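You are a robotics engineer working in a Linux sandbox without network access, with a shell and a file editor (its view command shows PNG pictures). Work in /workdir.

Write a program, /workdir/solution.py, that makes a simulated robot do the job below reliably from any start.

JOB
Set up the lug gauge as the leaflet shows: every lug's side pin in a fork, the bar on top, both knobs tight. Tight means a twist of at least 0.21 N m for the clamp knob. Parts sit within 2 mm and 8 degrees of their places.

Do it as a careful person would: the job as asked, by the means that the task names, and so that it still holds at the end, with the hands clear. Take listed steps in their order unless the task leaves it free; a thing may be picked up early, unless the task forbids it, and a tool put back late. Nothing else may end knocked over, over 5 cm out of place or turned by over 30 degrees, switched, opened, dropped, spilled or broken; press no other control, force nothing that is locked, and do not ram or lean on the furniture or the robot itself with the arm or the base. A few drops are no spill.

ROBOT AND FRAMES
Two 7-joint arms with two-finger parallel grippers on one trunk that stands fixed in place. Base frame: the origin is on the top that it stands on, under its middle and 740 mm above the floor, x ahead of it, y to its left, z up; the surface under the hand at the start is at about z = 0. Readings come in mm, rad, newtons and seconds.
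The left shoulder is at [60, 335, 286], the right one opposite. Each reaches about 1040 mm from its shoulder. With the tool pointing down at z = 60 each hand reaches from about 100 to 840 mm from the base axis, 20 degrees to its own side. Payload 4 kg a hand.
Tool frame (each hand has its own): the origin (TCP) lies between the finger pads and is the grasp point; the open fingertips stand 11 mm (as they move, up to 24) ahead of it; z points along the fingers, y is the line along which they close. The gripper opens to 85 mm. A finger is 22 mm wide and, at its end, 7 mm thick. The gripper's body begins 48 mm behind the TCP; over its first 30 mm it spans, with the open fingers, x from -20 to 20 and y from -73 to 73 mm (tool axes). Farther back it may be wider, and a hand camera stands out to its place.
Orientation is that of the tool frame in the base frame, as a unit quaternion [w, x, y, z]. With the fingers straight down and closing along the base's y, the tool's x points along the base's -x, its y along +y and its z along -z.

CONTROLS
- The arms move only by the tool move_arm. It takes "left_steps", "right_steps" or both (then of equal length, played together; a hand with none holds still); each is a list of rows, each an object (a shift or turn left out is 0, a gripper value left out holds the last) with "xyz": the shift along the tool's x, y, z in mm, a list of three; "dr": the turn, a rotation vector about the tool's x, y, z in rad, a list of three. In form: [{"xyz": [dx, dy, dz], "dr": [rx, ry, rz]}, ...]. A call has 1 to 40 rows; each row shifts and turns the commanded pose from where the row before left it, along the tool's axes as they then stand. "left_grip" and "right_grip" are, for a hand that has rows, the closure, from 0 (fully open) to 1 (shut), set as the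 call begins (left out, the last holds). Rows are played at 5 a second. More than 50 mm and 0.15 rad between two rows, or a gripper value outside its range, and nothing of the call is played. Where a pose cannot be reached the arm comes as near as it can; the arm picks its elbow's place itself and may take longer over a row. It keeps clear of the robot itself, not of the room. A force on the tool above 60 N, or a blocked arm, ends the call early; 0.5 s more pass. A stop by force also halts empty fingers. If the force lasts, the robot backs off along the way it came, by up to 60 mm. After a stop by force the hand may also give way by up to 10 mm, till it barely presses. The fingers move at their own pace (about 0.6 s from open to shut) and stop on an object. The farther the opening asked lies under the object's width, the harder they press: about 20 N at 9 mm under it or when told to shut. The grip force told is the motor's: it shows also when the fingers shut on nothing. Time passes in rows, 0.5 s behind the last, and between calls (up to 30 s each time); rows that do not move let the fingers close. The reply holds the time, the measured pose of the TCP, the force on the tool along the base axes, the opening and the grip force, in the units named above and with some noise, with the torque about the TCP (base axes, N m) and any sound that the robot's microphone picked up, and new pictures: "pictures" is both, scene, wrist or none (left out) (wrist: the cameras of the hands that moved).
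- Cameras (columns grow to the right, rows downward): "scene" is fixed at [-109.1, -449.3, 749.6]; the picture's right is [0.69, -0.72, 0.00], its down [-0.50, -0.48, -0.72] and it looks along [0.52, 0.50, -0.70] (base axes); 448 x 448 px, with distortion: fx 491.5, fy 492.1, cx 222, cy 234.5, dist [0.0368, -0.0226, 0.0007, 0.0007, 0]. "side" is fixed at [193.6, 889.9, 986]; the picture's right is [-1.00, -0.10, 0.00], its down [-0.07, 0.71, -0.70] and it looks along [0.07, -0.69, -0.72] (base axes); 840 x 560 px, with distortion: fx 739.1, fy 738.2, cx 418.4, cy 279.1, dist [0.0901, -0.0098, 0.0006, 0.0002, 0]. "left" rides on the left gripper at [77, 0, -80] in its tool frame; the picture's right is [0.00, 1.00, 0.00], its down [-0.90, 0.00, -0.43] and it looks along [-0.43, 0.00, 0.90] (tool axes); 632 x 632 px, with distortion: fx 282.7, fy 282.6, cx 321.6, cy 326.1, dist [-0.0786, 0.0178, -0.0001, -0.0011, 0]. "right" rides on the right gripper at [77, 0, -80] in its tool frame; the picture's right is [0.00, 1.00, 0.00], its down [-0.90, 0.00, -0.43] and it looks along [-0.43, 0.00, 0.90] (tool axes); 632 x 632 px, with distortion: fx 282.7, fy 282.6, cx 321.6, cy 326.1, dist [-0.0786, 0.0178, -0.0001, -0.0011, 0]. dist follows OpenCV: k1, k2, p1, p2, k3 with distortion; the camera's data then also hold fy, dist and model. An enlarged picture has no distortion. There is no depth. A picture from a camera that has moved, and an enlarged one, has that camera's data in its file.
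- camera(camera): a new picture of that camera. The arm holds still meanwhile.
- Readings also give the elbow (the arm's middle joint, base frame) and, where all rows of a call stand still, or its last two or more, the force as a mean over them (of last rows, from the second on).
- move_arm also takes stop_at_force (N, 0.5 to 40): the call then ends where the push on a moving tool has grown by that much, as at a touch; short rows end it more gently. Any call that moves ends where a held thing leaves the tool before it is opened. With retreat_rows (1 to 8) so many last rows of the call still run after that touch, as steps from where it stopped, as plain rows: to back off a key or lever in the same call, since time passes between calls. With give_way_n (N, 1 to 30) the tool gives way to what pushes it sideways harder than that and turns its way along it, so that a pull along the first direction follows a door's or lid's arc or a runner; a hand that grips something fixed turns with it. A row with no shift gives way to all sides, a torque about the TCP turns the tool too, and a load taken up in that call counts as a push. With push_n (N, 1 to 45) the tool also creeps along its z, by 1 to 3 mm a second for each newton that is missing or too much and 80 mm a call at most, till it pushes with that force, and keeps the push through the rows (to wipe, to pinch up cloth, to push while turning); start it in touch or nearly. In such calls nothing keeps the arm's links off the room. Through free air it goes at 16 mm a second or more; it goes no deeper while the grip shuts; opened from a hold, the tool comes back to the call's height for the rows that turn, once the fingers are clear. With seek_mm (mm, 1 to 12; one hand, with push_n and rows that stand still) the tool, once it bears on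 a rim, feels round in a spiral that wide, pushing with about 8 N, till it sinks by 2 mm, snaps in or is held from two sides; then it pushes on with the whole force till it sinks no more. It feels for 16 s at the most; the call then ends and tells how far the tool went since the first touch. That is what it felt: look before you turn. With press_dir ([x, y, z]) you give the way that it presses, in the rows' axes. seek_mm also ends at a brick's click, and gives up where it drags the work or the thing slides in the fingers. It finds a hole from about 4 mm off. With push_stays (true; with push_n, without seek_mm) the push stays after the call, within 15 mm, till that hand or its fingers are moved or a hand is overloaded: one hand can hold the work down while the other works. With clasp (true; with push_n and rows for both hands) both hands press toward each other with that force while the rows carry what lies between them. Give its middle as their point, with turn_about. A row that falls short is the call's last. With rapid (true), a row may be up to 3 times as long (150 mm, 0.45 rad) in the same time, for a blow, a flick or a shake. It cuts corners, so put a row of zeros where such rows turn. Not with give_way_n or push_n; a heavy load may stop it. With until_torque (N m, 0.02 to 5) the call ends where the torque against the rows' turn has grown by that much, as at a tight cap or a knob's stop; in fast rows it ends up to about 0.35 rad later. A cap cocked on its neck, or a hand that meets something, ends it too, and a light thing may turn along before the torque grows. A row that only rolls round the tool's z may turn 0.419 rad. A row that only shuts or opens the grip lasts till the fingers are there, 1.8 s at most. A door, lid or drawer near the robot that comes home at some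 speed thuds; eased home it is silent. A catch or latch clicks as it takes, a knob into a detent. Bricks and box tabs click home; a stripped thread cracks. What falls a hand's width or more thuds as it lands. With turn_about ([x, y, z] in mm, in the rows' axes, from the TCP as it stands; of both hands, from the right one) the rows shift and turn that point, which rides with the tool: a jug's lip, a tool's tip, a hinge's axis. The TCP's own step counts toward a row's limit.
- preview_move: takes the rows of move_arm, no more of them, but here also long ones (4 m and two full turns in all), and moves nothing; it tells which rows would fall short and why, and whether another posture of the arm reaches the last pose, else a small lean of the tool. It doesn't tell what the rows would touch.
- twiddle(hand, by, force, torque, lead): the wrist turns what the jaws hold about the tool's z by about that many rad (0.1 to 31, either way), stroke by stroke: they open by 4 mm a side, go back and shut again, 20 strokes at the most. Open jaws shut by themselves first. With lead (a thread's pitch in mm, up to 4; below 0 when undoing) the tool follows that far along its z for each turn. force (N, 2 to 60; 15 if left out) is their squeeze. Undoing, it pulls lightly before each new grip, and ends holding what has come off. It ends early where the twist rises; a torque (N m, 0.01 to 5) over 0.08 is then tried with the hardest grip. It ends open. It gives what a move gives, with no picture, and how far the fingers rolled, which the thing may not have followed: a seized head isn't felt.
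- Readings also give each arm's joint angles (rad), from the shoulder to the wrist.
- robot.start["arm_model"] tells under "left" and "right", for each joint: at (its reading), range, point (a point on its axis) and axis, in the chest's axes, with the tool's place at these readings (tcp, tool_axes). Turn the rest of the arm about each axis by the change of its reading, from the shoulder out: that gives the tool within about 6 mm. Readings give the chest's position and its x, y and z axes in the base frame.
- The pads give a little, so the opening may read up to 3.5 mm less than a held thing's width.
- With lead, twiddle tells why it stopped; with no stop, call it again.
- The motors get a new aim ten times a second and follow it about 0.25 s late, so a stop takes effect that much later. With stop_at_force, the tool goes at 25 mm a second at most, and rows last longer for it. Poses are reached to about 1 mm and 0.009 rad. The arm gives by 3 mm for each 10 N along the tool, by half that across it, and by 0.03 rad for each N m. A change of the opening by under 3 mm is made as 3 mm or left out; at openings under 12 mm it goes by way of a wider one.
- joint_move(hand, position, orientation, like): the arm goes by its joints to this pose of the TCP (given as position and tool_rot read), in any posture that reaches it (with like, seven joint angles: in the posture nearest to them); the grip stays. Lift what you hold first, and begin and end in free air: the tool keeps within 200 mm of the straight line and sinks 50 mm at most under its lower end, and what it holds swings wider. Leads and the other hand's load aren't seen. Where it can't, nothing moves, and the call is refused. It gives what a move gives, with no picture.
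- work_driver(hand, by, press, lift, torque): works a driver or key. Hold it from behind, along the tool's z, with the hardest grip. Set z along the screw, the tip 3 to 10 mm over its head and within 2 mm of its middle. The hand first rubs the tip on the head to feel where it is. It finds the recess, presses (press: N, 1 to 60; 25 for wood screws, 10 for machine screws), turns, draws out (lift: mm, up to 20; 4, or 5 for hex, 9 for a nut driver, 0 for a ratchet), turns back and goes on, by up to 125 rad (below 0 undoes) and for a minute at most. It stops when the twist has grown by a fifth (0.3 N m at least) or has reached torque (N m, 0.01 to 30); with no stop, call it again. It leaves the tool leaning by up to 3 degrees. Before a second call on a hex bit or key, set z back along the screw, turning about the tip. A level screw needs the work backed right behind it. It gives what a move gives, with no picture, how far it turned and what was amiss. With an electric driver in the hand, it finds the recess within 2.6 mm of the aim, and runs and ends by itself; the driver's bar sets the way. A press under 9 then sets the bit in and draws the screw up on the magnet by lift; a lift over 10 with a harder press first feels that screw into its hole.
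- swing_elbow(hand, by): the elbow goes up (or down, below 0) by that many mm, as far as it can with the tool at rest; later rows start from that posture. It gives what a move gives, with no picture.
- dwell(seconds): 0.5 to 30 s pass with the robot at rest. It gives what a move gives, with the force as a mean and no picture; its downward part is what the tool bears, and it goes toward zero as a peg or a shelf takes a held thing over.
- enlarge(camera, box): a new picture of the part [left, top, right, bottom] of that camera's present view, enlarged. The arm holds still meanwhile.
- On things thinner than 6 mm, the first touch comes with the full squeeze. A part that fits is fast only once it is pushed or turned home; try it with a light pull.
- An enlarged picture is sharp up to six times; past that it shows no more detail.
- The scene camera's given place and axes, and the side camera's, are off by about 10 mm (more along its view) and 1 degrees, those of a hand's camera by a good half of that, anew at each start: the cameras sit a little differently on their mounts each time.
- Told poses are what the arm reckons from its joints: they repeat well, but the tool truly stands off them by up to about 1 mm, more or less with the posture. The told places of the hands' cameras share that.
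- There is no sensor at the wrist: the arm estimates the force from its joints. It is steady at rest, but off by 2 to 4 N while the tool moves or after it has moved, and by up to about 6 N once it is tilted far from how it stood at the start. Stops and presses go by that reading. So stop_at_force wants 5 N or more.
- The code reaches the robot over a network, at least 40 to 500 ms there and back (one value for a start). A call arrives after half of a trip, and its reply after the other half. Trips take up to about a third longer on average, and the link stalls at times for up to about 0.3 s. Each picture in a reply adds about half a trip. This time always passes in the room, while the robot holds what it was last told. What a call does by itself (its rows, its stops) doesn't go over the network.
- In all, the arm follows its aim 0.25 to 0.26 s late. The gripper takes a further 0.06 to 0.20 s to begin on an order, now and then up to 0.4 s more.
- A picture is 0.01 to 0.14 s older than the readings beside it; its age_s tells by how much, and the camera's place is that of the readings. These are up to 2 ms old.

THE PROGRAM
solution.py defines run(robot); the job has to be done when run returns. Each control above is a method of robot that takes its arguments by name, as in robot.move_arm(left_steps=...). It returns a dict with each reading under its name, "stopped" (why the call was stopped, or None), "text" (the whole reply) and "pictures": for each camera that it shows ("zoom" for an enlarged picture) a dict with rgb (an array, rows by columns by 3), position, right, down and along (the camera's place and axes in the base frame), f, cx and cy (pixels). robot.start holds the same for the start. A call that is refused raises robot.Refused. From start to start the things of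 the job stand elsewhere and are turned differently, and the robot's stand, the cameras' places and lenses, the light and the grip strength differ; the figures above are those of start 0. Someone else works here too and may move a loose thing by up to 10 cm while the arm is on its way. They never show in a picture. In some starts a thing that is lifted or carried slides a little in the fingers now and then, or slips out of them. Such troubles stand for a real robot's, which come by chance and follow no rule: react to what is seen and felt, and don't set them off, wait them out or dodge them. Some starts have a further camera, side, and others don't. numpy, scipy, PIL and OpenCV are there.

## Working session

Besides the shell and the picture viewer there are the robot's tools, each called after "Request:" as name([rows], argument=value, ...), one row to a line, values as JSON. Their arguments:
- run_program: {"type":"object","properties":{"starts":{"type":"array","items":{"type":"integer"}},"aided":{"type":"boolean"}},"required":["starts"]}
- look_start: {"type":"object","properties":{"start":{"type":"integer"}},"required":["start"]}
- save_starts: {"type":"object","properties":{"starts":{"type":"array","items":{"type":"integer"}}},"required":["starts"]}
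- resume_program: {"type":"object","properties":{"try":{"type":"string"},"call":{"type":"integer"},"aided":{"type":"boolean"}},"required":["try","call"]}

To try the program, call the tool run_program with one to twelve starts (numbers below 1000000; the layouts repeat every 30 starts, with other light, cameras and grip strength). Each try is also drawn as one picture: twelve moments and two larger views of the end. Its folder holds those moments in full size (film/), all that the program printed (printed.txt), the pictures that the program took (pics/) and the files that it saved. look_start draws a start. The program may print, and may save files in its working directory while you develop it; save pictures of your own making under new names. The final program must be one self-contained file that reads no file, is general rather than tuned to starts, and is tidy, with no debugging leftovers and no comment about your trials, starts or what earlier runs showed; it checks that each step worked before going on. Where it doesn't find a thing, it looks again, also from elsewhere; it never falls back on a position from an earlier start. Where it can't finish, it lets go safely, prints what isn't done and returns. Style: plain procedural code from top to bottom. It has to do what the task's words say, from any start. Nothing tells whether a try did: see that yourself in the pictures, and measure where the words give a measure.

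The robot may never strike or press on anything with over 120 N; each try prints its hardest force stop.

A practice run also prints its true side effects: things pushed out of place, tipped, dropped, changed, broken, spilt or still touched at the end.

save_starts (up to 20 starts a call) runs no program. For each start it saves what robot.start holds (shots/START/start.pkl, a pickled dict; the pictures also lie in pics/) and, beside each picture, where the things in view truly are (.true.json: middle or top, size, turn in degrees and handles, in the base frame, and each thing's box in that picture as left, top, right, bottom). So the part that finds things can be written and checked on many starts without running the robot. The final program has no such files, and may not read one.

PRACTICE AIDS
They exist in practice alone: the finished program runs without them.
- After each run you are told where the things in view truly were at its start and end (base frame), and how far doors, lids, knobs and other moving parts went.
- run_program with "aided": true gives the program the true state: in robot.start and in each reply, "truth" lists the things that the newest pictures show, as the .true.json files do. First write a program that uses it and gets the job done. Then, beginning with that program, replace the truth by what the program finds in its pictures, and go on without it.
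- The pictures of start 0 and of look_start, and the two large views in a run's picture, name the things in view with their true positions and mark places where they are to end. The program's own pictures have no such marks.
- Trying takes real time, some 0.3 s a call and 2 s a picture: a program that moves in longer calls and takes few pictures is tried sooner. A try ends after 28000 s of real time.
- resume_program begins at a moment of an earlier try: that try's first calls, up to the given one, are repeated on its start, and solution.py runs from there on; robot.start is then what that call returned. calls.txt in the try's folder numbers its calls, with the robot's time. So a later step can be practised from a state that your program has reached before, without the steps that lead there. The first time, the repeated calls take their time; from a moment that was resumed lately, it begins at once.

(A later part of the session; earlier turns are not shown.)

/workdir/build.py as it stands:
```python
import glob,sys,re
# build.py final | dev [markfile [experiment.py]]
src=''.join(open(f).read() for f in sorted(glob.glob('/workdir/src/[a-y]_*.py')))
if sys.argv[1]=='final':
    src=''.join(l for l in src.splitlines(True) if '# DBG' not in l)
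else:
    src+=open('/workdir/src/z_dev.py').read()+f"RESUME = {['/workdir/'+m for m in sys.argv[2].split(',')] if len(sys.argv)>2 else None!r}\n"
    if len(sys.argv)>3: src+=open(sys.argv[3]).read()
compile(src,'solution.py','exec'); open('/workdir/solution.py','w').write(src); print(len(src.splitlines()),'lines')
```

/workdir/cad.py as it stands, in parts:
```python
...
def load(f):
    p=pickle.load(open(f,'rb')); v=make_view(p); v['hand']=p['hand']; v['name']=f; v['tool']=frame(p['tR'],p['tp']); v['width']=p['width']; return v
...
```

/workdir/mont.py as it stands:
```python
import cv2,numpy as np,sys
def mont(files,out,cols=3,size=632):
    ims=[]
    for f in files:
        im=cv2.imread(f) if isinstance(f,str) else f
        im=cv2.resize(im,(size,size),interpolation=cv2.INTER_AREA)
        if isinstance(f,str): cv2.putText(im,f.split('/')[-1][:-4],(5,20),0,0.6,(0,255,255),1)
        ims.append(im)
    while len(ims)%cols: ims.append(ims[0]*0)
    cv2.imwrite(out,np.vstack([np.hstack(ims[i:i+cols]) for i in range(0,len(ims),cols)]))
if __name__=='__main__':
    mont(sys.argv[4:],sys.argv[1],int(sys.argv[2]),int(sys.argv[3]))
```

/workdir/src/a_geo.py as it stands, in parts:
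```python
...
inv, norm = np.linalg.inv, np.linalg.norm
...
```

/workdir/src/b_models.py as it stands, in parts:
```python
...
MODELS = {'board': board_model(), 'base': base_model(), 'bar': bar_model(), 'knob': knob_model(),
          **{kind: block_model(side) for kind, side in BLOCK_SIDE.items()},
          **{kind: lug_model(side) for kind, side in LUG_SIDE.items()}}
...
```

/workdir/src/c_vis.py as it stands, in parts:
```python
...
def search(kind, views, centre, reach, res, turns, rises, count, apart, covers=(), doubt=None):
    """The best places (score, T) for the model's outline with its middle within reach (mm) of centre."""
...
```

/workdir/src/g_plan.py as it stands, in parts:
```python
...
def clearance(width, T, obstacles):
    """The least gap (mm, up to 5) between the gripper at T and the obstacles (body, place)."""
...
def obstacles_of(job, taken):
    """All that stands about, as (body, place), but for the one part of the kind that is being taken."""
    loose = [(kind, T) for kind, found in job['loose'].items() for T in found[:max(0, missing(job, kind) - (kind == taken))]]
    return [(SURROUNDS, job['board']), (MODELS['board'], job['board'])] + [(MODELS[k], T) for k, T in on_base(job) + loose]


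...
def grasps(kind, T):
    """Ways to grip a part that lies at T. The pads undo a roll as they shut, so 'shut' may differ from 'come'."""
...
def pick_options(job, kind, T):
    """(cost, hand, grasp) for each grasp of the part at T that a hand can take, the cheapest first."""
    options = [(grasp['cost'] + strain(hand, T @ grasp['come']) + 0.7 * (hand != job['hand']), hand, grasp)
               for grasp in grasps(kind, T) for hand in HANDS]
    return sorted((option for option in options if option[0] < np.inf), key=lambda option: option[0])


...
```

View /tmp/m138.png

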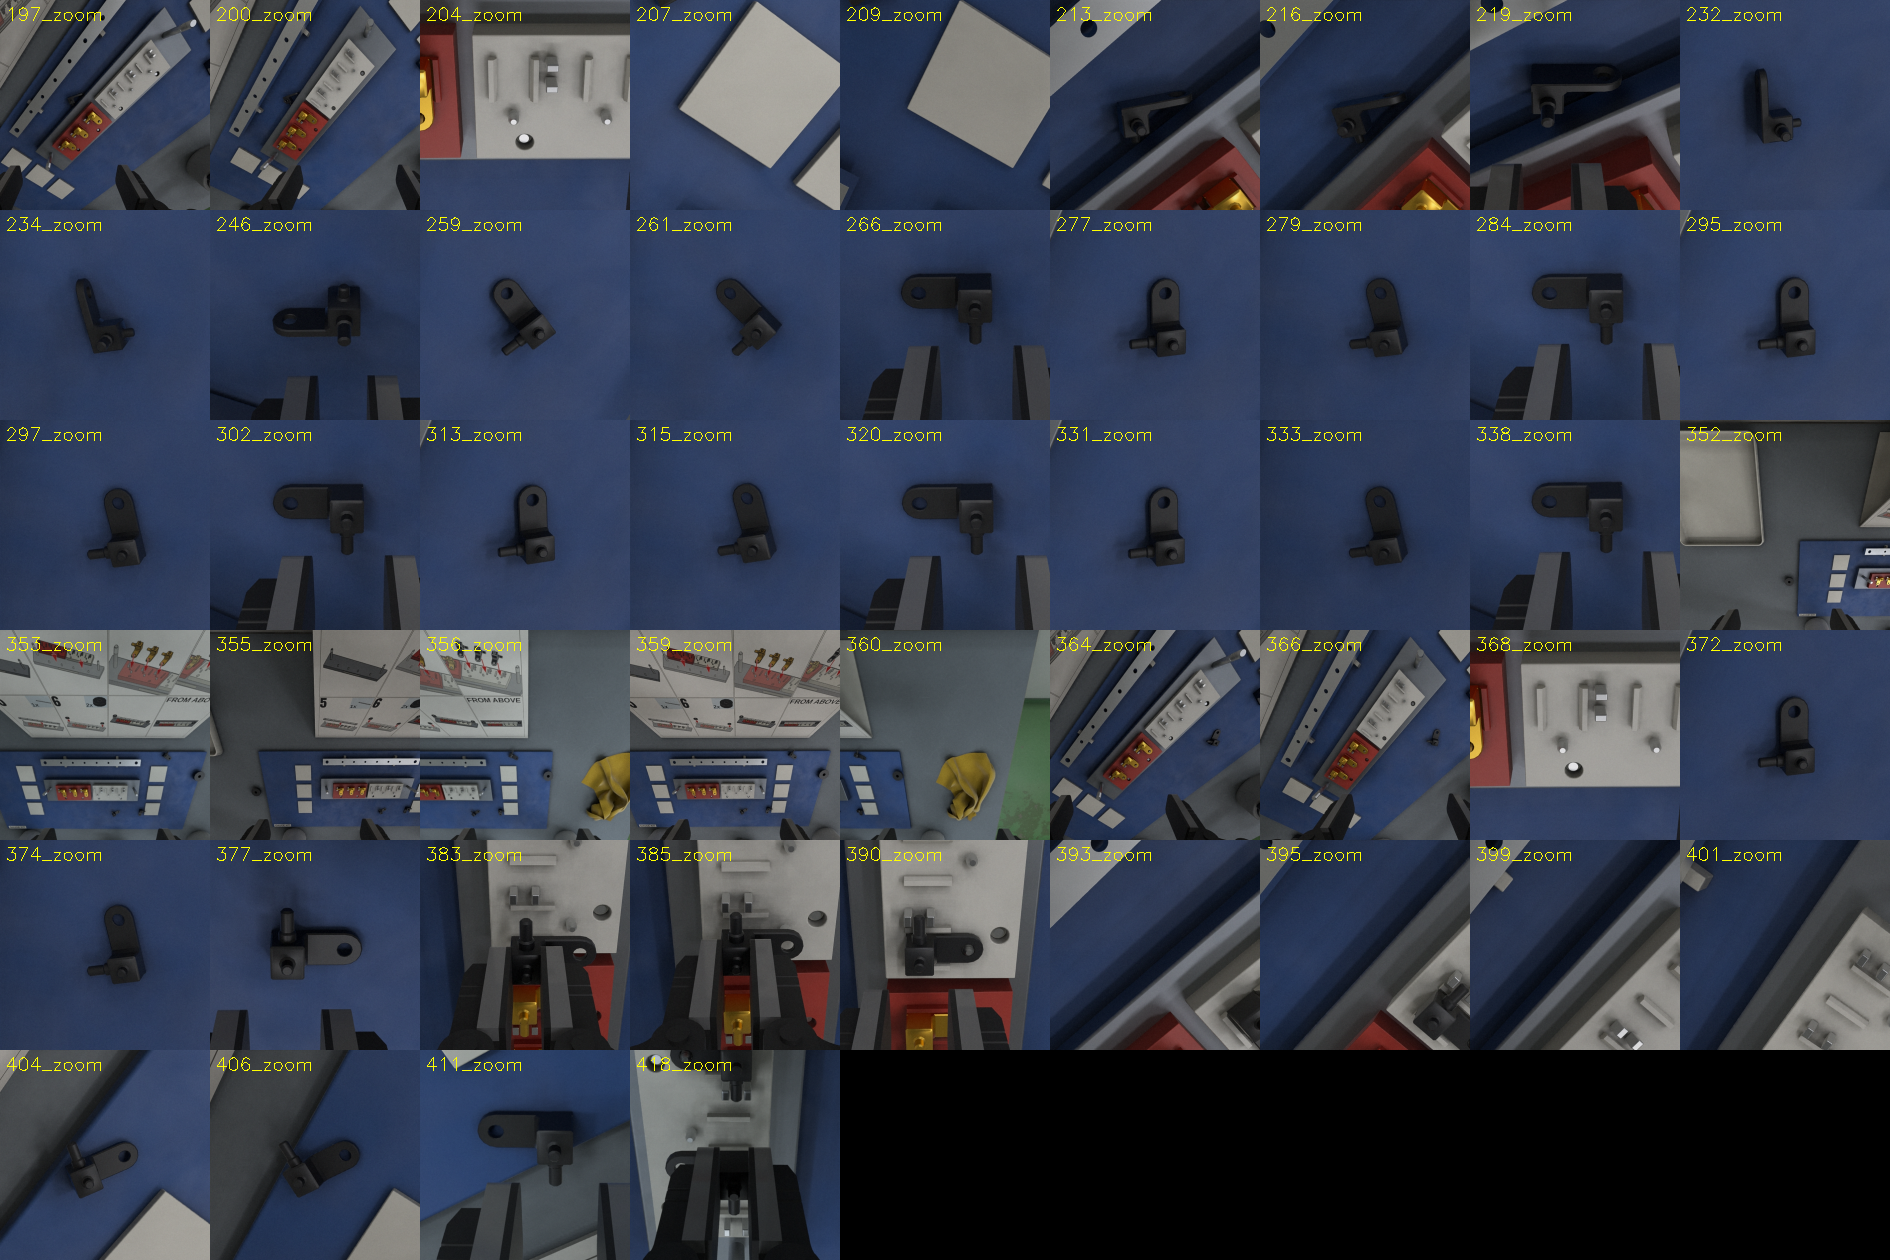

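View /tmp/m141.png

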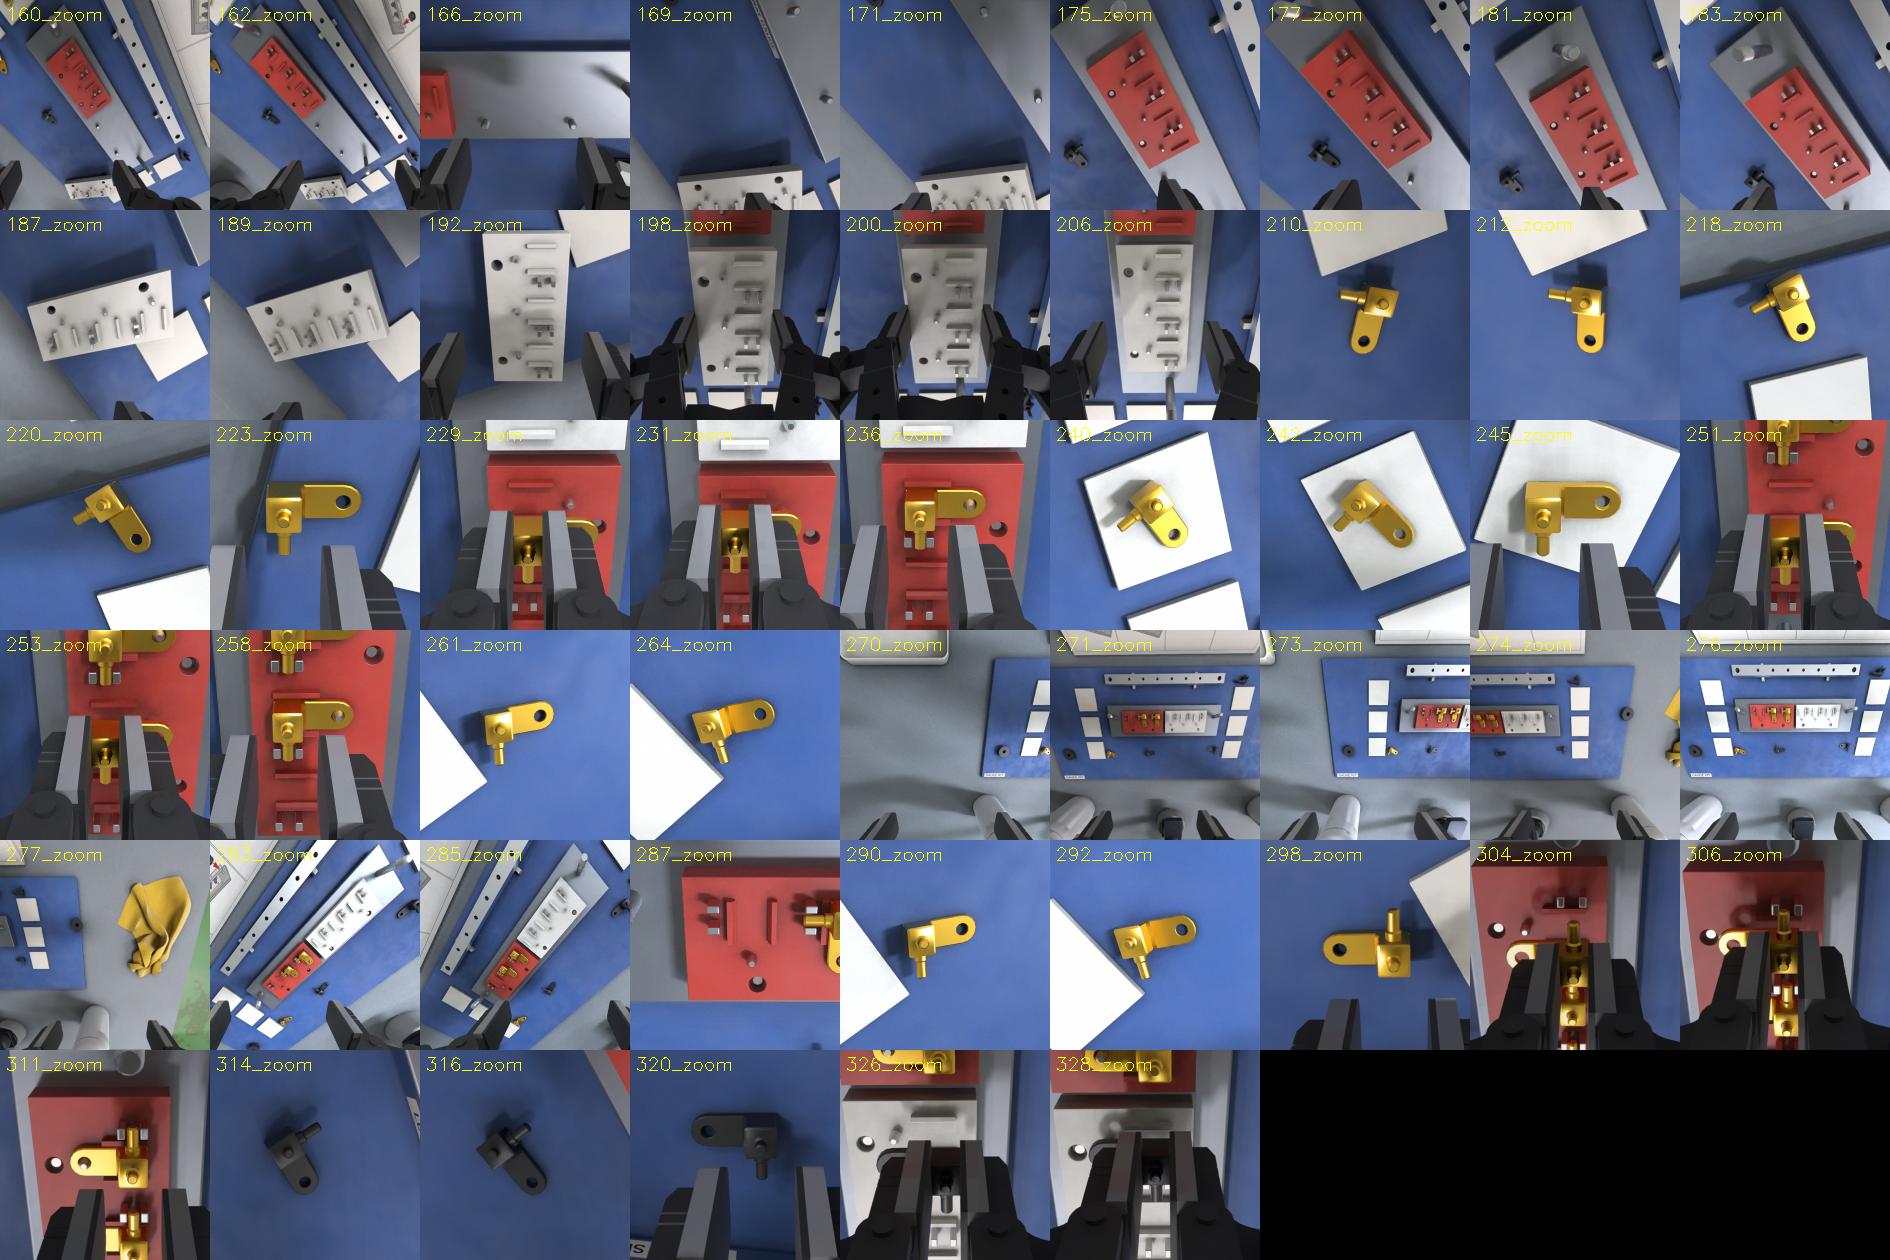

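```bash
cd /workdir && sed -n 256,272p runs/045_start141/calls.txt; sed -n 259,268p runs/045_start138/calls.txt; python build.py dev
```

```text
256 727.5 s enlarge
257 734.5 s move_arm
258 736.0 s swing_elbow
259 736.5 s preview_move
260 742.8 s move_arm
261 743.3 s enlarge
262 744.9 s move_arm
263 746.7 s move_arm
264 748.4 s move_arm
265 749.8 s move_arm
266 753.6 s move_arm
267 754.0 s enlarge
268 755.8 s move_arm
269 756.3 s enlarge
270 758.0 s move_arm
271 759.4 s move_arm
272 761.2 s move_arm
259 497.1 s preview_move
260 500.8 s move_arm
261 501.0 s enlarge
262 502.8 s move_arm
263 503.0 s enlarge
264 516.3 s swing_elbow
265 516.5 s preview_move
266 520.1 s move_arm
267 520.3 s enlarge
268 521.5 s move_arm
1641 lines
```

Request:
run_program(starts=[138,141])

```text
start 138: the program ran to its end; ended at 1076 s after 410 calls; force stops 0; side effects: none; picture: runs/046_start138/film.png
truly, at the start (base frame, mm): gauge base middle [285.0, 80.0, 42.0], turned -90.0 degrees; plated lug middle [205.0, 122.0, 18.0], turned 62.0 degrees; plated lug middle [394.0, 259.0, 18.0], turned 129.0 degrees; plated lug middle [212.0, 285.0, 22.0], turned 174.0 degrees; nest block middle [112.0, 217.0, 19.0], turned -39.0 degrees; plated lug middle [390.0, -140.0, 18.0], turned -120.0 degrees; plated lug middle [345.0, -109.0, 22.0], turned -91.0 degrees; plated lug middle [196.0, -87.0, 18.0], turned 177.0 degrees; nest block middle [167.0, 18.0, 20.0], turned 158.0 degrees; gauge bar middle [372.0, 80.0, 23.0], turned -90.0 degrees; clamp knob middle [270.0, 441.0, 8.0], turned -142.0 degrees; clamp knob middle [332.0, -239.0, 18.0], turned 155.0 degrees; gauge leaflet middle [532.0, 31.0, 133.0], turned -90.0 degrees; gauge kit board middle [260.0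, 80.0, 9.0], turned -90.0 degrees
truly, at the end (base frame, mm): gauge base middle [285.0, 80.0, 42.0], turned -90.0 degrees; plated lug middle [285.0, 102.0, 46.0], turned -179.0 degrees; plated lug middle [285.0, 135.0, 46.0], turned -179.0 degrees; plated lug middle [285.0, 168.0, 46.0], turned 180.0 degrees; nest block middle [282.0, 135.0, 36.0], turned -90.0 degrees; plated lug middle [285.0, -8.0, 46.0], turned 180.0 degrees; plated lug middle [286.0, 58.0, 46.0], turned 180.0 degrees; plated lug middle [285.0, 25.0, 46.0], turned 180.0 degrees; nest block middle [282.0, 25.0, 36.0], turned -90.0 degrees; gauge bar middle [294.0, 80.0, 55.0], turned -90.0 degrees; clamp knob middle [294.0, 208.0, 67.0], turned -59.0 degrees; clamp knob middle [294.0, -48.0, 67.0], turned 54.0 degrees; white tray middle [505.0, 630.0, 15.0], turned -90.0 degrees; yellow cloth middle [269.0, -452.0, 18.0], its own corners [[202.0, -386.0, 1.0], [166.0, -471.0, 21.0], [370.0, -481.0, 3.0], [304.0, -350.0, 1.0]], 34% lying open
Setback: the part is no longer where it was
The gauge is set up and both knobs are tight.

start 141: the program ran to its end; ended at 838 s after 368 calls; force stops 0; side effects: none; picture: runs/046_start141/film.png
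truly, at the start (base frame, mm): gauge base middle [335.0, 30.0, 42.0], turned -90.0 degrees; plated lug middle [246.0, 186.0, 18.0], turned -119.0 degrees; plated lug middle [322.0, 235.0, 22.0], turned -160.0 degrees; plated lug middle [434.0, 237.0, 18.0], turned -166.0 degrees; nest block middle [167.0, 149.0, 19.0], turned -99.0 degrees; plated lug middle [425.0, -155.0, 20.0], turned 83.0 degrees; plated lug middle [257.0, 70.0, 18.0], turned -82.0 degrees; plated lug middle [259.0, -113.0, 18.0], turned 90.0 degrees; nest block middle [171.0, -150.0, 20.0], turned 109.0 degrees; gauge bar middle [422.0, 30.0, 23.0], turned -90.0 degrees; clamp knob middle [250.0, 309.0, 18.0], turned 66.0 degrees; clamp knob middle [350.0, -294.0, 18.0], turned 92.0 degrees; gauge leaflet middle [570.0, 30.0, 133.0], turned -90.0 degrees; gauge kit board middle [310.0, 30.0, 9.0], turned -90.0 degrees; white tray middle [555.0, 580.0, 15.0], turned -90.0 degrees
truly, at the end (base frame, mm): gauge base middle [335.0, 30.0, 42.0], turned -90.0 degrees; plated lug middle [335.0, 53.0, 46.0], turned -180.0 degrees; plated lug middle [335.0, 85.0, 46.0], turned -180.0 degrees; plated lug middle [335.0, 118.0, 46.0], turned -180.0 degrees; nest block middle [333.0, 85.0, 36.0], turned -90.0 degrees; plated lug middle [442.0, -152.0, 11.0], turned 117.0 degrees; plated lug middle [335.0, 8.0, 46.0], turned -180.0 degrees; nest block middle [333.0, -25.0, 36.0], turned -90.0 degrees; gauge bar middle [422.0, 30.0, 23.0], turned -90.0 degrees; clamp knob middle [250.0, 309.0, 18.0], turned 66.0 degrees; clamp knob middle [350.0, -294.0, 18.0], turned 92.0 degrees; yellow cloth middle [319.0, -502.0, 18.0], its own corners [[252.0, -436.0, 1.0], [216.0, -521.0, 21.0], [419.0, -531.0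, 3.0], [354.0, -400.0, 1.0]], 34% lying open; white tray middle [555.0, 580.0, 15.0], turned -90.0 degrees
Setback: the part is no longer where it was
Setback: stopped in row 2 (right hand): the held thing left the tool; the commanded pose is now the measured one
Setback: no grasp fits the black part
Setback: no grasp fits the black part
Setback: no grasp fits the black part
Setback: no grasp fits the black part
Not done. Parts not set: black, bar, knob, knob - the knobs may not be tight.
```

```bash
cd /workdir && grep -n -E "=====|TROUBLE|close|mark|survey|plan|shares|preview|pregrasp|grip" runs/046_start141/log.txt | tail -75 | cut -c1-220
```

```text
91:pregrasp [-0.25 -0.49  0.17] [0.06 0.15 0.35] 0.69
93:grip 9.9 45.3 [0.7, 1.6, 2.6]
100:mark step 157 d 38
101:===== black 298.7
102:close black left [ 265.8 -121.6   10.5   89.9    0.2] 0.65
103:plan left 3.2 pitch 0 tcp [ 0.  -2.5 30.1] open 17 twist -2.0 -0.68 span 504.0
104:pregrasp [ 0.59 -0.08  0.06] [0.23 0.19 0.13] 0.71
106:grip 9.9 44.6 [1.4, 1.6, 1.7]
113:mark step 178 d 44
114:===== black 333.5
115:close black left [170.3 153.6  27.3 128.9  88.4] 0.24
116:close black left [ 418.  -161.7   16.1   83.2   89.2] 0.51
117:plan right 22.5 pitch -60 tcp [ 0.   31.58 18.22] open 10.9 twist 2.74 -0.74 span 549.0
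118:pregrasp [-0.64 -0.71 -0.  ] [-0.24 -0.1  -1.39] 0.22
119:TROUBLE the part is no longer where it was 377.8
123:  shares black [np.float64(0.36), np.float64(0.36), np.float64(0.34), np.float64(0.33), np.float64(0.31), np.float64(0.28)]
124:survey black [[351, -17, 56], [349, 21, 40], [414, -28, 28], [421, -152, 20], [341, 88, 54]]
125:  shares bar [np.float64(0.75), np.float64(0.75), np.float64(0.75), np.float64(0.75)]
126:survey bar [[425, 31, 25]]
127:  shares knob [np.float64(0.59), np.float64(0.59), np.float64(0.57), np.float64(0.52), np.float64(0.42), np.float64(0.32)]
128:survey knob [[251, 311, 16], [352, -293, 17], [347, 25, 60], [346, 68, 57], [348, -12, 36]]
129:mark step 212 d 51
130:===== black 416.3
131:close black right [338.  -18.2  46.8  -8.1  95.7] 0.34
132:close black right [349.2  14.1  43.4 155.2  92.5] 0.39
133:close black right [437.  -49.9  25.9  90.6   6.8] 0.28
134:close black right [ 416.5 -161.3   16.9   82.8   90.1] 0.5
135:plan right 21.8 pitch -60 tcp [ 0.   31.58 18.22] open 10.9 twist 2.74 -0.74 span 550.0
136:pregrasp [-0.89 -0.94 -0.09] [-0.13 -0.44 -0.16] 0.52
138:grip 4.0 40.9 [0.3, -0.4, 0.2]
151:TROUBLE stopped in row 2 (right hand): the held thing left the tool; the commanded pose is now the measured one 496.8
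155:  shares black [np.float64(0.36), np.float64(0.31), np.float64(0.3), np.float64(0.29), np.float64(0.29), np.float64(0.29)]
156:survey black [[343, 23, 46], [434, -45, 13], [442, -150, 19], [384, -76, 26], [381, 8, 9]]
157:  shares bar [np.float64(0.75), np.float64(0.75), np.float64(0.75), np.float64(0.75)]
158:survey bar [[424, 31, 24]]
159:  shares knob [np.float64(0.61), np.float64(0.61), np.float64(0.61), np.float64(0.6), np.float64(0.49), np.float64(0.35)]
160:survey knob [[252, 311, 16], [354, -293, 20], [425, 158, 21], [347, 63, 37], [350, 19, 40]]
162:mark step 261 d 63
163:===== black 553.4
164:close black right [ 446.7 -155.7   15.8  117.7   46.2] 0.29
165:close black right [339.   14.4  49.3 157.8  88.3] 0.39
166:close black right [371.2  -6.2  22.8  83.6  90.8] 0.22
167:close black right [452.9 -41.4  11.4  89.   94.3] 0.26
168:close black right [ 445.6 -153.4   24.   117.1  132. ] 0.53
169:TROUBLE no grasp fits the black part 609.7
173:  shares black [np.float64(0.36), np.float64(0.33), np.float64(0.3), np.float64(0.27), np.float64(0.27), np.float64(0.26)]
174:survey black [[350, -20, 55], [308, 129, 57], [309, 104, 39], [332, 176, 34], [443, -151, 14]]
175:  shares bar [np.float64(0.68), np.float64(0.66), np.float64(0.66), np.float64(0.65)]
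176:survey bar [[424, 32, 25]]
177:  shares knob [np.float64(0.58), np.float64(0.58), np.float64(0.53), np.float64(0.4), np.float64(0.31), np.float64(0.3)]
178:survey knob [[252, 311, 17], [353, -292, 17], [423, 160, 21], [345, 19, 55], [346, -27, 46]]
180:mark step 307 d 76
181:===== black 673.3
182:close black right [ 445.5 -153.5   23.6  117.2  132.1] 0.54
183:TROUBLE no grasp fits the black part 679.2
187:  shares black [np.float64(0.4), np.float64(0.39), np.float64(0.33), np.float64(0.32), np.float64(0.32), np.float64(0.31)]
188:survey black [[350, 21, 34], [104, 339, 11], [310, 104, 40], [350, -22, 46], [441, -147, 25]]
189:  shares bar [np.float64(0.76), np.float64(0.76), np.float64(0.76), np.float64(0.75)]
190:survey bar [[424, 32, 24]]
191:  shares knob [np.float64(0.62), np.float64(0.62), np.float64(0.53), np.float64(0.43), np.float64(0.33), np.float64(0.32)]
192:survey knob [[251, 311, 17], [352, -292, 17], [347, -15, 44], [347, 20, 34], [347, 62, 34]]
194:mark step 333 d 81
195:===== black 743.5
196:close black right [ 445.4 -153.4   23.5  117.4  132.2] 0.5
197:TROUBLE no grasp fits the black part 749.3
201:  shares black [np.float64(0.42), np.float64(0.35), np.float64(0.31), np.float64(0.31), np.float64(0.3), np.float64(0.28)]
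202:survey black [[351, -22, 49], [308, -3, 29], [310, 23, 40], [352, 21, 37], [105, 341, 12]]
203:  shares bar [np.float64(0.73), np.float64(0.73), np.float64(0.73), np.float64(0.72)]
204:survey bar [[425, 32, 24]]
205:  shares knob [np.float64(0.62), np.float64(0.56), np.float64(0.44), np.float64(0.32), np.float64(0.3), np.float64(0.29)]
206:survey knob [[252, 311, 17], [352, -293, 17], [347, 25, 60], [348, -15, 37], [347, 65, 31]]
208:mark step 359 d 86
209:===== black 811.1
210:close black right [ 445.6 -153.3   24.1  117.1  131.9] 0.54
211:TROUBLE no grasp fits the black part 816.9
```

```bash
cd /workdir && sed -n 100,101p runs/046_start141/log.txt >/dev/null; sed -n 135,152p runs/046_start141/log.txt | cut -c1-330; ls runs/046_start141/*.jpg | sed -n 44,80p | xargs -n1 basename | tr '\n' ' '; python mont.py /tmp/m.png 4 420 runs/046_start141/d04[789]*.jpg runs/046_start141/d05[89]*.jpg runs/046_start141/d06[0145]*.jpg runs/046_start141/d07[23]*.jpg
```

```text
plan right 21.8 pitch -60 tcp [ 0.   31.58 18.22] open 10.9 twist 2.74 -0.74 span 550.0
pregrasp [-0.89 -0.94 -0.09] [-0.13 -0.44 -0.16] 0.52
  press [-0.28 -0.07 -0.3 ] [-4. -1. -2.] [0.3, -0.3, 0.2]
grip 4.0 40.9 [0.3, -0.4, 0.2]
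STOP stopped in row 2 (right hand): the held thing left the tool; the commanded pose is now the measured one 496.8
MISS [ 433.5 -164.7   73.5  172.8  150.3] [0.67 0.51 0.01] [-0.01 -0.   -0.  ] [-0.024, 0.932, -0.525, 1.471, 0.161, 1.278, 2.527] 5, 0.022]
right_wrist_force: [-0.4, -0.3, -1.7]
right_ft_torque: [0.2, 0.08, 0.04]
right_width: 0.0
right_finger_force: 36.6
right_joint angles: [-0.024, 0.932, -0.525, 1.471, 0.161, 1.278, 2.527]
right_elbow: [396.0, -345.0, 539.0]
right joints allow a turn about the tool's z of: [6.283, -1.396]
chest position: [-0.1, 0.2, 285.8]
chest axes: [[1.0, 0.0, 0.0], [0.0, 1.0, 0.0], [0.0, 0.0, 1.0]]
stopped in row 2 (right hand): the held thing left the tool; the commanded pose is now the measured one
TROUBLE stopped in row 2 (right hand): the held thing left the tool; the commanded pose is now the measured one 496.8
base [337.4  31.4  26.2 -89.8   0. ] [0.5, 0.49, 0.37]
d044_seated_black.jpg d045_close_black.jpg d046_close_black.jpg d047_close_black.jpg d048_close_black.jpg d049_pre_black.jpg d050_base_base.jpg d051_base_base.jpg d052_close_black.jpg d053_close_black.jpg d054_close_black.jpg d055_close_black.jpg d056_close_black.jpg d057_close_black.jpg d058_close_black.jpg d059_close_black.jpg d060_pre_black.jpg d061_base_base.jpg d062_base_base.jpg d063_seated_black.jpg d064_close_black.jpg d065_close_black.jpg d066_close_black.jpg d067_close_black.jpg d068_close_black.jpg d069_close_black.jpg d070_close_black.jpg d071_close_black.jpg d072_close_black.jpg d073_close_black.jpg d074_base_base.jpg d075_base_base.jpg d076_seated_black.jpg d077_close_black.jpg d078_close_black.jpg d079_base_base.jpg d080_base_base.jpg 
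```

View /tmp/m.png

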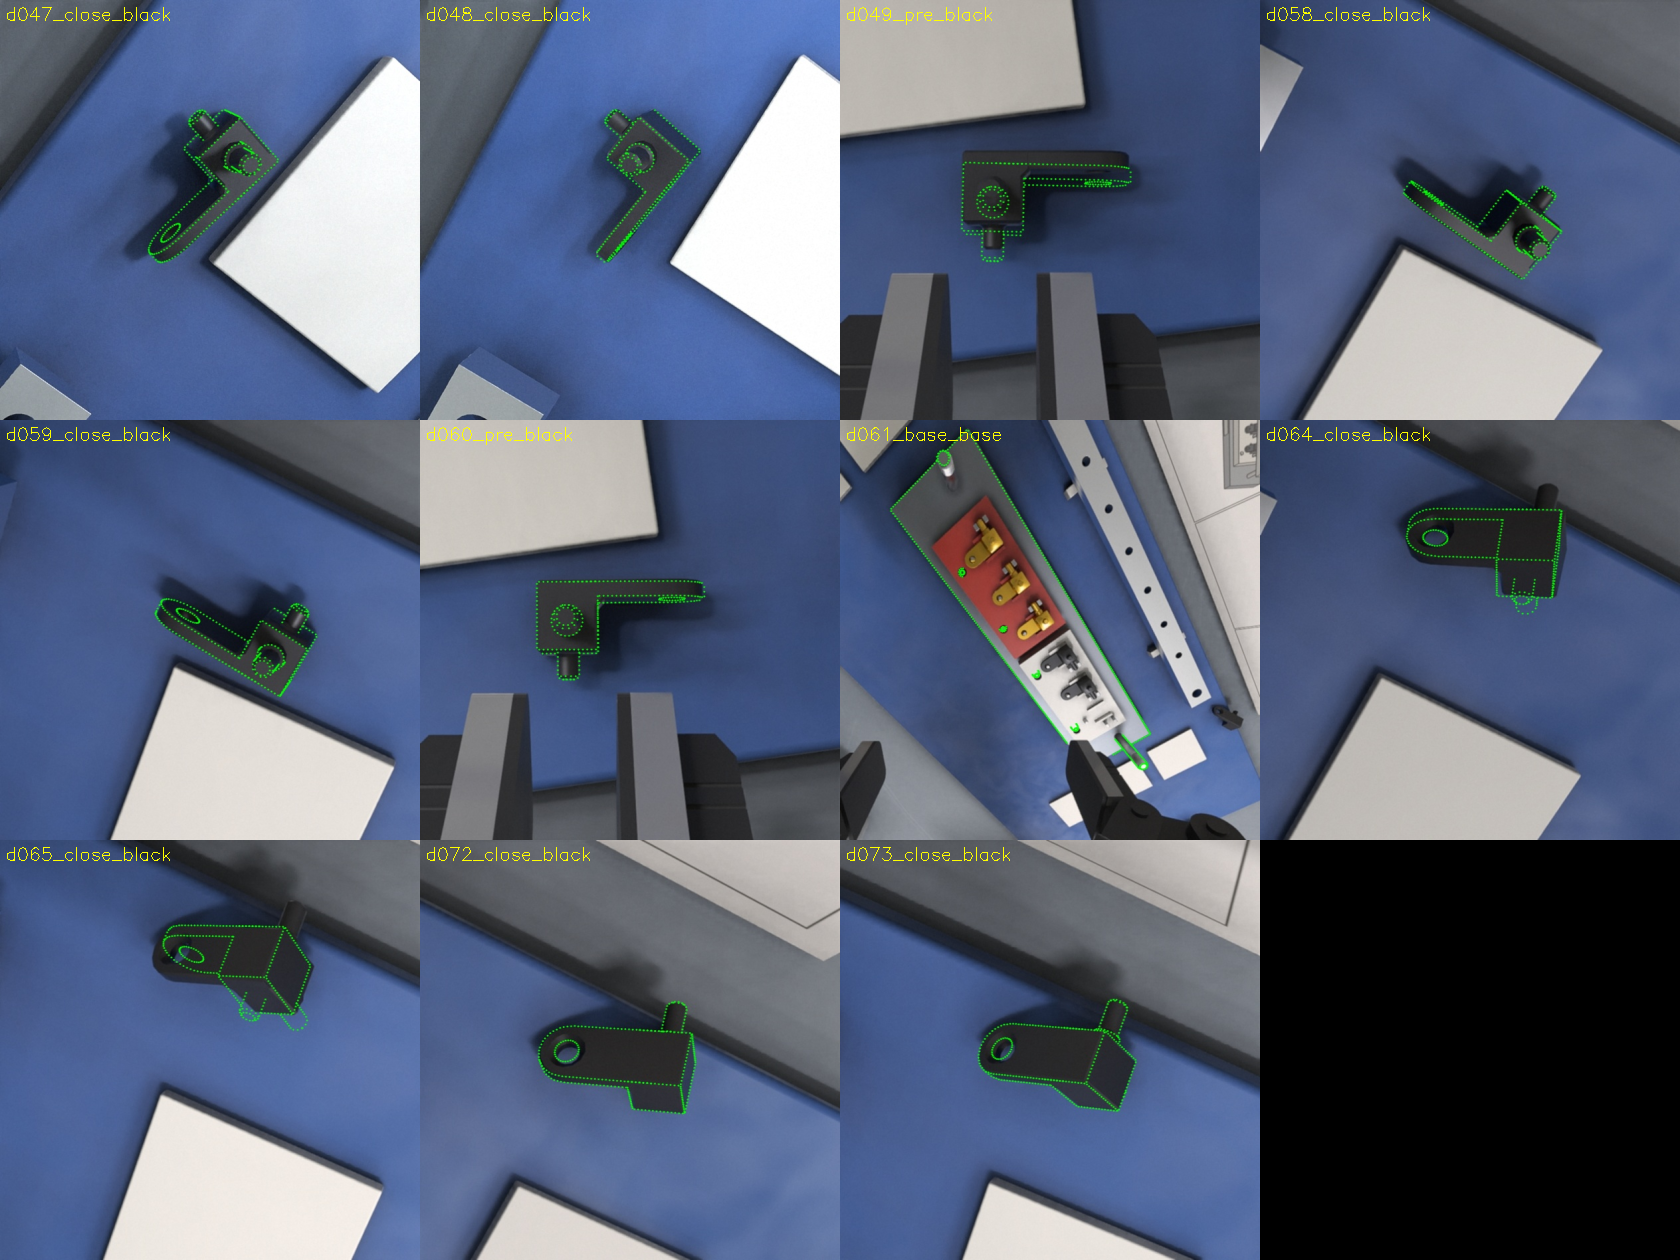

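```bash
cd /workdir && cat dev.py t2.py t5.py pl.py; sed -n 226,236p runs/045_start141/calls.txt
```

```text
import os
os.environ['OMP_NUM_THREADS']=os.environ['OPENBLAS_NUM_THREADS']='1'
import glob,pickle,time,sys
for _f in sorted(glob.glob('/workdir/src/[a-y]_*.py')): exec(compile(open(_f).read(),_f,'exec'))
cv2.setNumThreads(1)
from mont import mont
from multiprocessing import Pool
np.set_printoptions(precision=2,suppress=True,linewidth=200)
def load(s):
    d=pickle.load(open(f'/workdir/data/{s}.pkl','rb'))
    for p in d['views']: p.update(make_view(p,p['cam'],p['tool'],p['width']))
    d['survey']=[v for v in d['views'] if v['tag']=='survey']
    return d
def draw(v,items,scale=1,crop=None):
    im=cv2.resize(v['rgb'][...,::-1],None,fx=scale,fy=scale,interpolation=cv2.INTER_CUBIC).copy()
    for model,T in items:
        T=inv(v['cam'])@T; i=seen_edges(model,v,T,v['covers'])
        for u in (pixels(v,put(T,model['P'][i]))+.5)*scale-.5: cv2.circle(im,tuple((u*16).round().astype(int)),10,(0,255,0),-1,cv2.LINE_AA,4)
    return im
def ypr(T): return np.r_[T[:3,3],np.degrees(bearing(T[:,0])),np.degrees(tilt_of(T))].round(1)
NAME={'board':'gauge kit board','base':'gauge base','bar':'gauge bar','red':'nest block','white':'nest block','gold':'plated lug','black':'plated lug','knob':'clamp knob'}
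def loadv(f):
    p=pickle.load(open(f,'rb')); p['rgb']=cv2.imdecode(p['png'],1)
    return make_view(p,p['cam'],p['tool'],p['width']),p['things']
import json
def first_survey(run):
    m=sorted(glob.glob(f'/workdir/runs/{run}/mark*.pkl'),key=lambda f:int(f.split('mark')[-1][:-4]))[0]
    job=pickle.load(open(m,'rb'))[0]; views=[]
    for k,f in enumerate(sorted(glob.glob(f'/workdir/runs/{run}/pics/*_zoom.png'))[2:8]):
        p=json.load(open(f[:-3]+'json')); p['rgb']=cv2.imread(f)[...,::-1].copy(); h=('left','right')[k%2]; told=told_place(p)
        views.append(make_view(p,told@job['skew'][h],told@inv(job['mount'][h]),85.2))
    return job,views
exec(open('/workdir/pl.py').read().split("def mkjob")[0])
def goals_of(job,kind,seat):
    return [job['base']@seat@at(yaw=a) for a in SEAT_TURNS.get(kind,(0,))]
def one(a):
    run,m=a
    job=pickle.load(open(f'runs/{run}/mark{m}.pkl','rb'))[0]
    d=int([l for l in open(f'runs/{run}/log.txt') if l.startswith(f'mark step {m} ')][0].split()[-1])
    kind,seat=steps_left(job)[0]
    for f in sorted(glob.glob(f'runs/{run}/d*_close_{kind}.pkl')):
        if int(f.split('/d')[-1][:3])>d:
            T=pickle.load(open(f,'rb'))['things'][0][1]
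            if 2.3<tilt_of(T)<2.7: break
    job['loose'][kind]=[U for U in job['loose'][kind] if norm((middle(kind,U)-middle(kind,T))[:2])>12]
    t0=time.time(); o=pick_options(job,kind,T); p=plan_carry(job,kind,T,o,goals_of(job,kind,seat)) or plan_aside(job,kind,T,o)
    return run,kind,ypr(T),p and (LOG[-1],ypr(p['goal']),p['goal'][2,:3]),time.time()-t0
if __name__=='__main__':
    with Pool(2) as P:
        for o in P.imap(one,[a.split(':') for a in sys.argv[1:]]): print(*o)
exec(open('/workdir/pl.py').read().split("def one(s)")[0])
def settle_rest(kind,G,job):
    d=-G[2,:3]; m=MODELS[kind]; cells=grid(*np.linspace(m['corners'].min(0),m['corners'].max(0),24).T); C=m['corners']-cells[gap_to(m,cells)<.01].mean(0); d1=d.copy()
    for _ in range(3000):
        c=C[(C@d1).argmax()]; d1-=0.0002*(c-(c@d1)*d1); d1/=norm(d1)
    R=G[:3,:3]@Rotation.align_vectors([d],[d1])[0].as_matrix()
    T=frame(R,G[:3,3]); T[2,3]+=10-put(T,MODELS[kind]['corners'])[:,2].min(); return T
def one(a):
    kind,ri,seed=a; rng=np.random.default_rng(seed*100+ri); job=mkjob(int(rng.integers(30))); t0=time.time()
    for k,seat in STEPS:
        job['loose'][k].pop(0)
        if k==kind and missing(job,k)==1: break
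        job['placed'].append((k,seat))
    while True:
        T=job['board']@at(rng.uniform(-250,250),rng.uniform(-125,100),0,rng.uniform(0,7))@frame(rests(kind)[ri]); T=settle_rest(kind,T,job)
        if min(gap_to(b,put(inv(p)@T,MODELS[kind]['P'])).min() for b,p in [(BOARD_PADS,job['board'])]+obstacles_of(job,kind)[2:])>1: break
    out=[str(ypr(T))]
    for k in range(6):
        o=pick_options(job,kind,T); p=plan_carry(job,kind,T,o,goals_of(job,kind,seat))
        if p: out.append(f"OK {p['cost']:.0f}"); break
        p=plan_aside(job,kind,T,o)
        if not p: out.append('STUCK'); break
        T=settle_rest(kind,p['goal'],job); out.append(f"{(-p['goal'][2,:3]).round(1)+0} c{p['cost']:.0f}")
    else: out.append('LOOP')
    return f"{kind} {(-rests(kind)[ri][2]).round(1)+0} "+' > '.join(out)+f' {time.time()-t0:.0f}s'
if __name__=='__main__':
    kind=sys.argv[1]; ris=eval(sys.argv[2]); n=int(sys.argv[3])
    with Pool(2) as P:
        for o in P.imap(one,[(kind,r,s) for r in ris for s in range(n)]): print(o.replace('  ',' '),flush=True)
exec(open('/workdir/dev.py').read())
LOG=[]
def log(*a): LOG.append(' '.join(map(str,a)))
def reachable(*a): return True
def take_turn(job,h): job['hand']=h
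def tool_of(job,h): return upright(360,300*HANDS[h],260)
def mkjob(s):
    d=pickle.load(open(f'data/{s}.pkl','rb')); t={x['name']:x for x in d['truth']}
    def lev(n,z): c=t[n]['centre']; return at(c[0],c[1],z,np.radians(t[n]['yaw']))
    job={'board':lev('gauge kit board',10),'base':lev('gauge base',26),'placed':[],'hand':'left','wary':0,'loose':{k:[] for k in HOLDS}}
    for k,T,q,_ in pickle.load(open(f'data/pose{s}.pkl','rb')): job['loose'][k].append(T)
    if s==21:
        S=pickle.load(open('data/side21.pkl','rb')); S=S[0] if isinstance(S,tuple) else S
        job['loose']['black']=[S if norm((middle('black',S)-middle('black',U))[:2])<15 else U for U in job['loose']['black']]
    job['loose']['bar']=[lev('gauge bar',t['gauge bar']['centre'][2]-5)]
    return job
def goals_of(job,kind,seat):
    return [job['base']@seat@at(yaw=a) for a in {'bar':(0,np.pi),'knob':np.arange(12)*np.pi/6}.get(kind,(0,))]
def one(s):
    job=mkjob(s); out=[]
    for kind,seat in STEPS:
        T=job['loose'][kind].pop(0); t0=time.time()
        for k in range(3):
            o=pick_options(job,kind,T); p=plan_carry(job,kind,T,o,goals_of(job,kind,seat))
            if p:
                if p['cost']>6 or k: out.append(f"{s} {kind} {ypr(T)} {LOG[-1]} {time.time()-t0:.0f}s")
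                break
            p=plan_aside(job,kind,T,o)
            out.append(f"{s} {kind} {ypr(T)} ASIDE {p and LOG[-1]} -> {p and ypr(p['goal'])} {time.time()-t0:.0f}s")
            if not p: break
            T=p['goal']
            if tilt_of(T)<0.5: T=at(*T[:2,3],10,bearing(T[:,0]))
        job['placed'].append((kind,seat))
    return out
if __name__=='__main__':
    with Pool(2) as P:
        for o in P.imap(one,[int(a) for a in sys.argv[1:]] or range(30)): print(*o,sep='\n',end='\n' if o else '',flush=True)
226 657.5 s move_arm
227 658.0 s enlarge
228 660.1 s move_arm
229 660.6 s enlarge
230 669.6 s move_arm
231 670.9 s move_arm
232 672.5 s move_arm
233 673.7 s swing_elbow
234 678.9 s move_arm
235 679.4 s enlarge
236 680.1 s enlarge
```

```bash
cd /workdir && cat > t6.py <<'EOF'
exec(open('/workdir/pl.py').read().split("def mkjob")[0])
job=pickle.load(open('runs/046_start141/mark307.pkl','rb'))[0]
T=pickle.load(open('runs/046_start141/d077_close_black.pkl','rb'))['things'][0][1]; kind='black'
print(T, inv(job['board'])@T)
o=pick_options(job,kind,T); print(len(o), len(list(grasps(kind,T))))
obs=obstacles_of(job,kind)+[(MODELS[kind],T)]
rows=[]
for c,h,g in o:
    cl=[clearance(g['way']['open'],T@g['come'],[b]) for b in obs]
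    rows.append((min(cl),int(np.argmin(cl)),len(obs),h,round(c,1),g['way']['cost'],round(np.degrees(g['pitch'])),(T@g['come'])[:3,2]))
rows.sort(key=lambda r:-r[0])
for r in rows[:10]: print(r)
EOF
python t6.py
```

```text
[[  -0.41    0.79   -0.46  445.47]
 [   0.81    0.09   -0.59 -153.53]
 [  -0.42   -0.61   -0.67   23.56]
 [   0.      0.      0.      1.  ]] [[ -0.81  -0.08   0.59 185.23]
 [ -0.41   0.79  -0.46 132.98]
 [ -0.42  -0.61  -0.67  13.89]
 [  0.     0.     0.     1.  ]]
5481 3608
(np.float64(0.6332321022536149), 0, 14, 'right', np.float64(15.9), 7.0, -165, array([-0.16, -0.74, -0.65]))
(np.float64(0.6332321022536149), 0, 14, 'left', np.float64(16.4), 7.0, -165, array([-0.16, -0.74, -0.65]))
(np.float64(0.6046215143224138), 1, 14, 'right', np.float64(15.6), 7.0, -165, array([-0.16, -0.74, -0.65]))
(np.float64(0.6046215143224138), 1, 14, 'left', np.float64(16.1), 7.0, -165, array([-0.16, -0.74, -0.65]))
(np.float64(-0.6532725940343993), 13, 14, 'right', np.float64(11.0), 0.0, -120, array([ 0.36, -0.05, -0.93]))
(np.float64(-0.6532725940343993), 13, 14, 'left', np.float64(11.7), 0.0, 120, array([ 0.36, -0.05, -0.93]))
(np.float64(-0.6532725940343993), 13, 14, 'left', np.float64(11.7), 0.0, -120, array([ 0.36, -0.05, -0.93]))
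(np.float64(-0.6606054887363371), 0, 14, 'right', np.float64(14.8), 7.0, -180, array([-0.28, -0.56, -0.78]))
(np.float64(-0.6606054887363371), 0, 14, 'right', np.float64(14.8), 7.0, 180, array([-0.28, -0.56, -0.78]))
(np.float64(-0.6606054887363371), 0, 14, 'right', np.float64(15.1), 7.0, 180, array([-0.28, -0.56, -0.78]))
```

```bash
cd /workdir && python - <<'EOF'
import glob,collections,re
c=collections.Counter(); n=collections.Counter()
for f in sorted(glob.glob('runs/*/log.txt')):
    L=open(f).read().splitlines()
    if not L or not L[0].startswith('fingers'): continue
    kind=None;g=0;drop=False
    for l in L:
        if l.startswith('====='): kind=l.split()[1]
        if l.startswith('grip'): g+=1; n[kind]+=1; drop=False
        if l.startswith('DROP'): drop=True
        if l.startswith('STOP') and 'left the tool' in l and not drop:
            c[kind]+=1; print(f.split('/')[1],kind,'grip',g,re.search(r'row \d+',l).group(0),l.split()[-1],end=' | ')
print(); print(c,n)
EOF
```

```text
019_start0 white grip 2 row 6 119.8 | 024_start44 bar grip 9 row 2 386.5 | 024_start46 gold grip 4 row 7 201.8 | 024_start47 gold grip 5 row 6 227.3 | 026_start37 bar grip 9 row 2 434.5 | 026_start49 gold grip 5 row 24 260.9 | 026_start52 gold grip 3 row 18 168.4 | 026_start59 bar grip 9 row 2 427.2 | 026_start74 black grip 6 row 7 212.0 | 032_start68 black grip 6 row 3 266.4 | 032_start68 black grip 9 row 25 407.9 | 032_start72 white grip 2 row 2 128.1 | 032_start72 white grip 3 row 4 248.2 | 033_start71 black grip 6 row 14 273.2 | 033_start76 white grip 2 row 13 125.1 | 035_start83 black grip 9 row 16 639.8 | 035_start85 knob grip 15 row 11 1346.3 | 035_start85 knob grip 17 row 2 1576.5 | 043_start128 black grip 11 row 2 562.9 | 046_start141 black grip 8 row 2 496.8 | 
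Counter({'black': 7, 'white': 4, 'gold': 4, 'bar': 3, 'knob': 2}) Counter({'black': 300, 'gold': 298, 'knob': 177, 'white': 100, 'red': 98, 'bar': 83})
```

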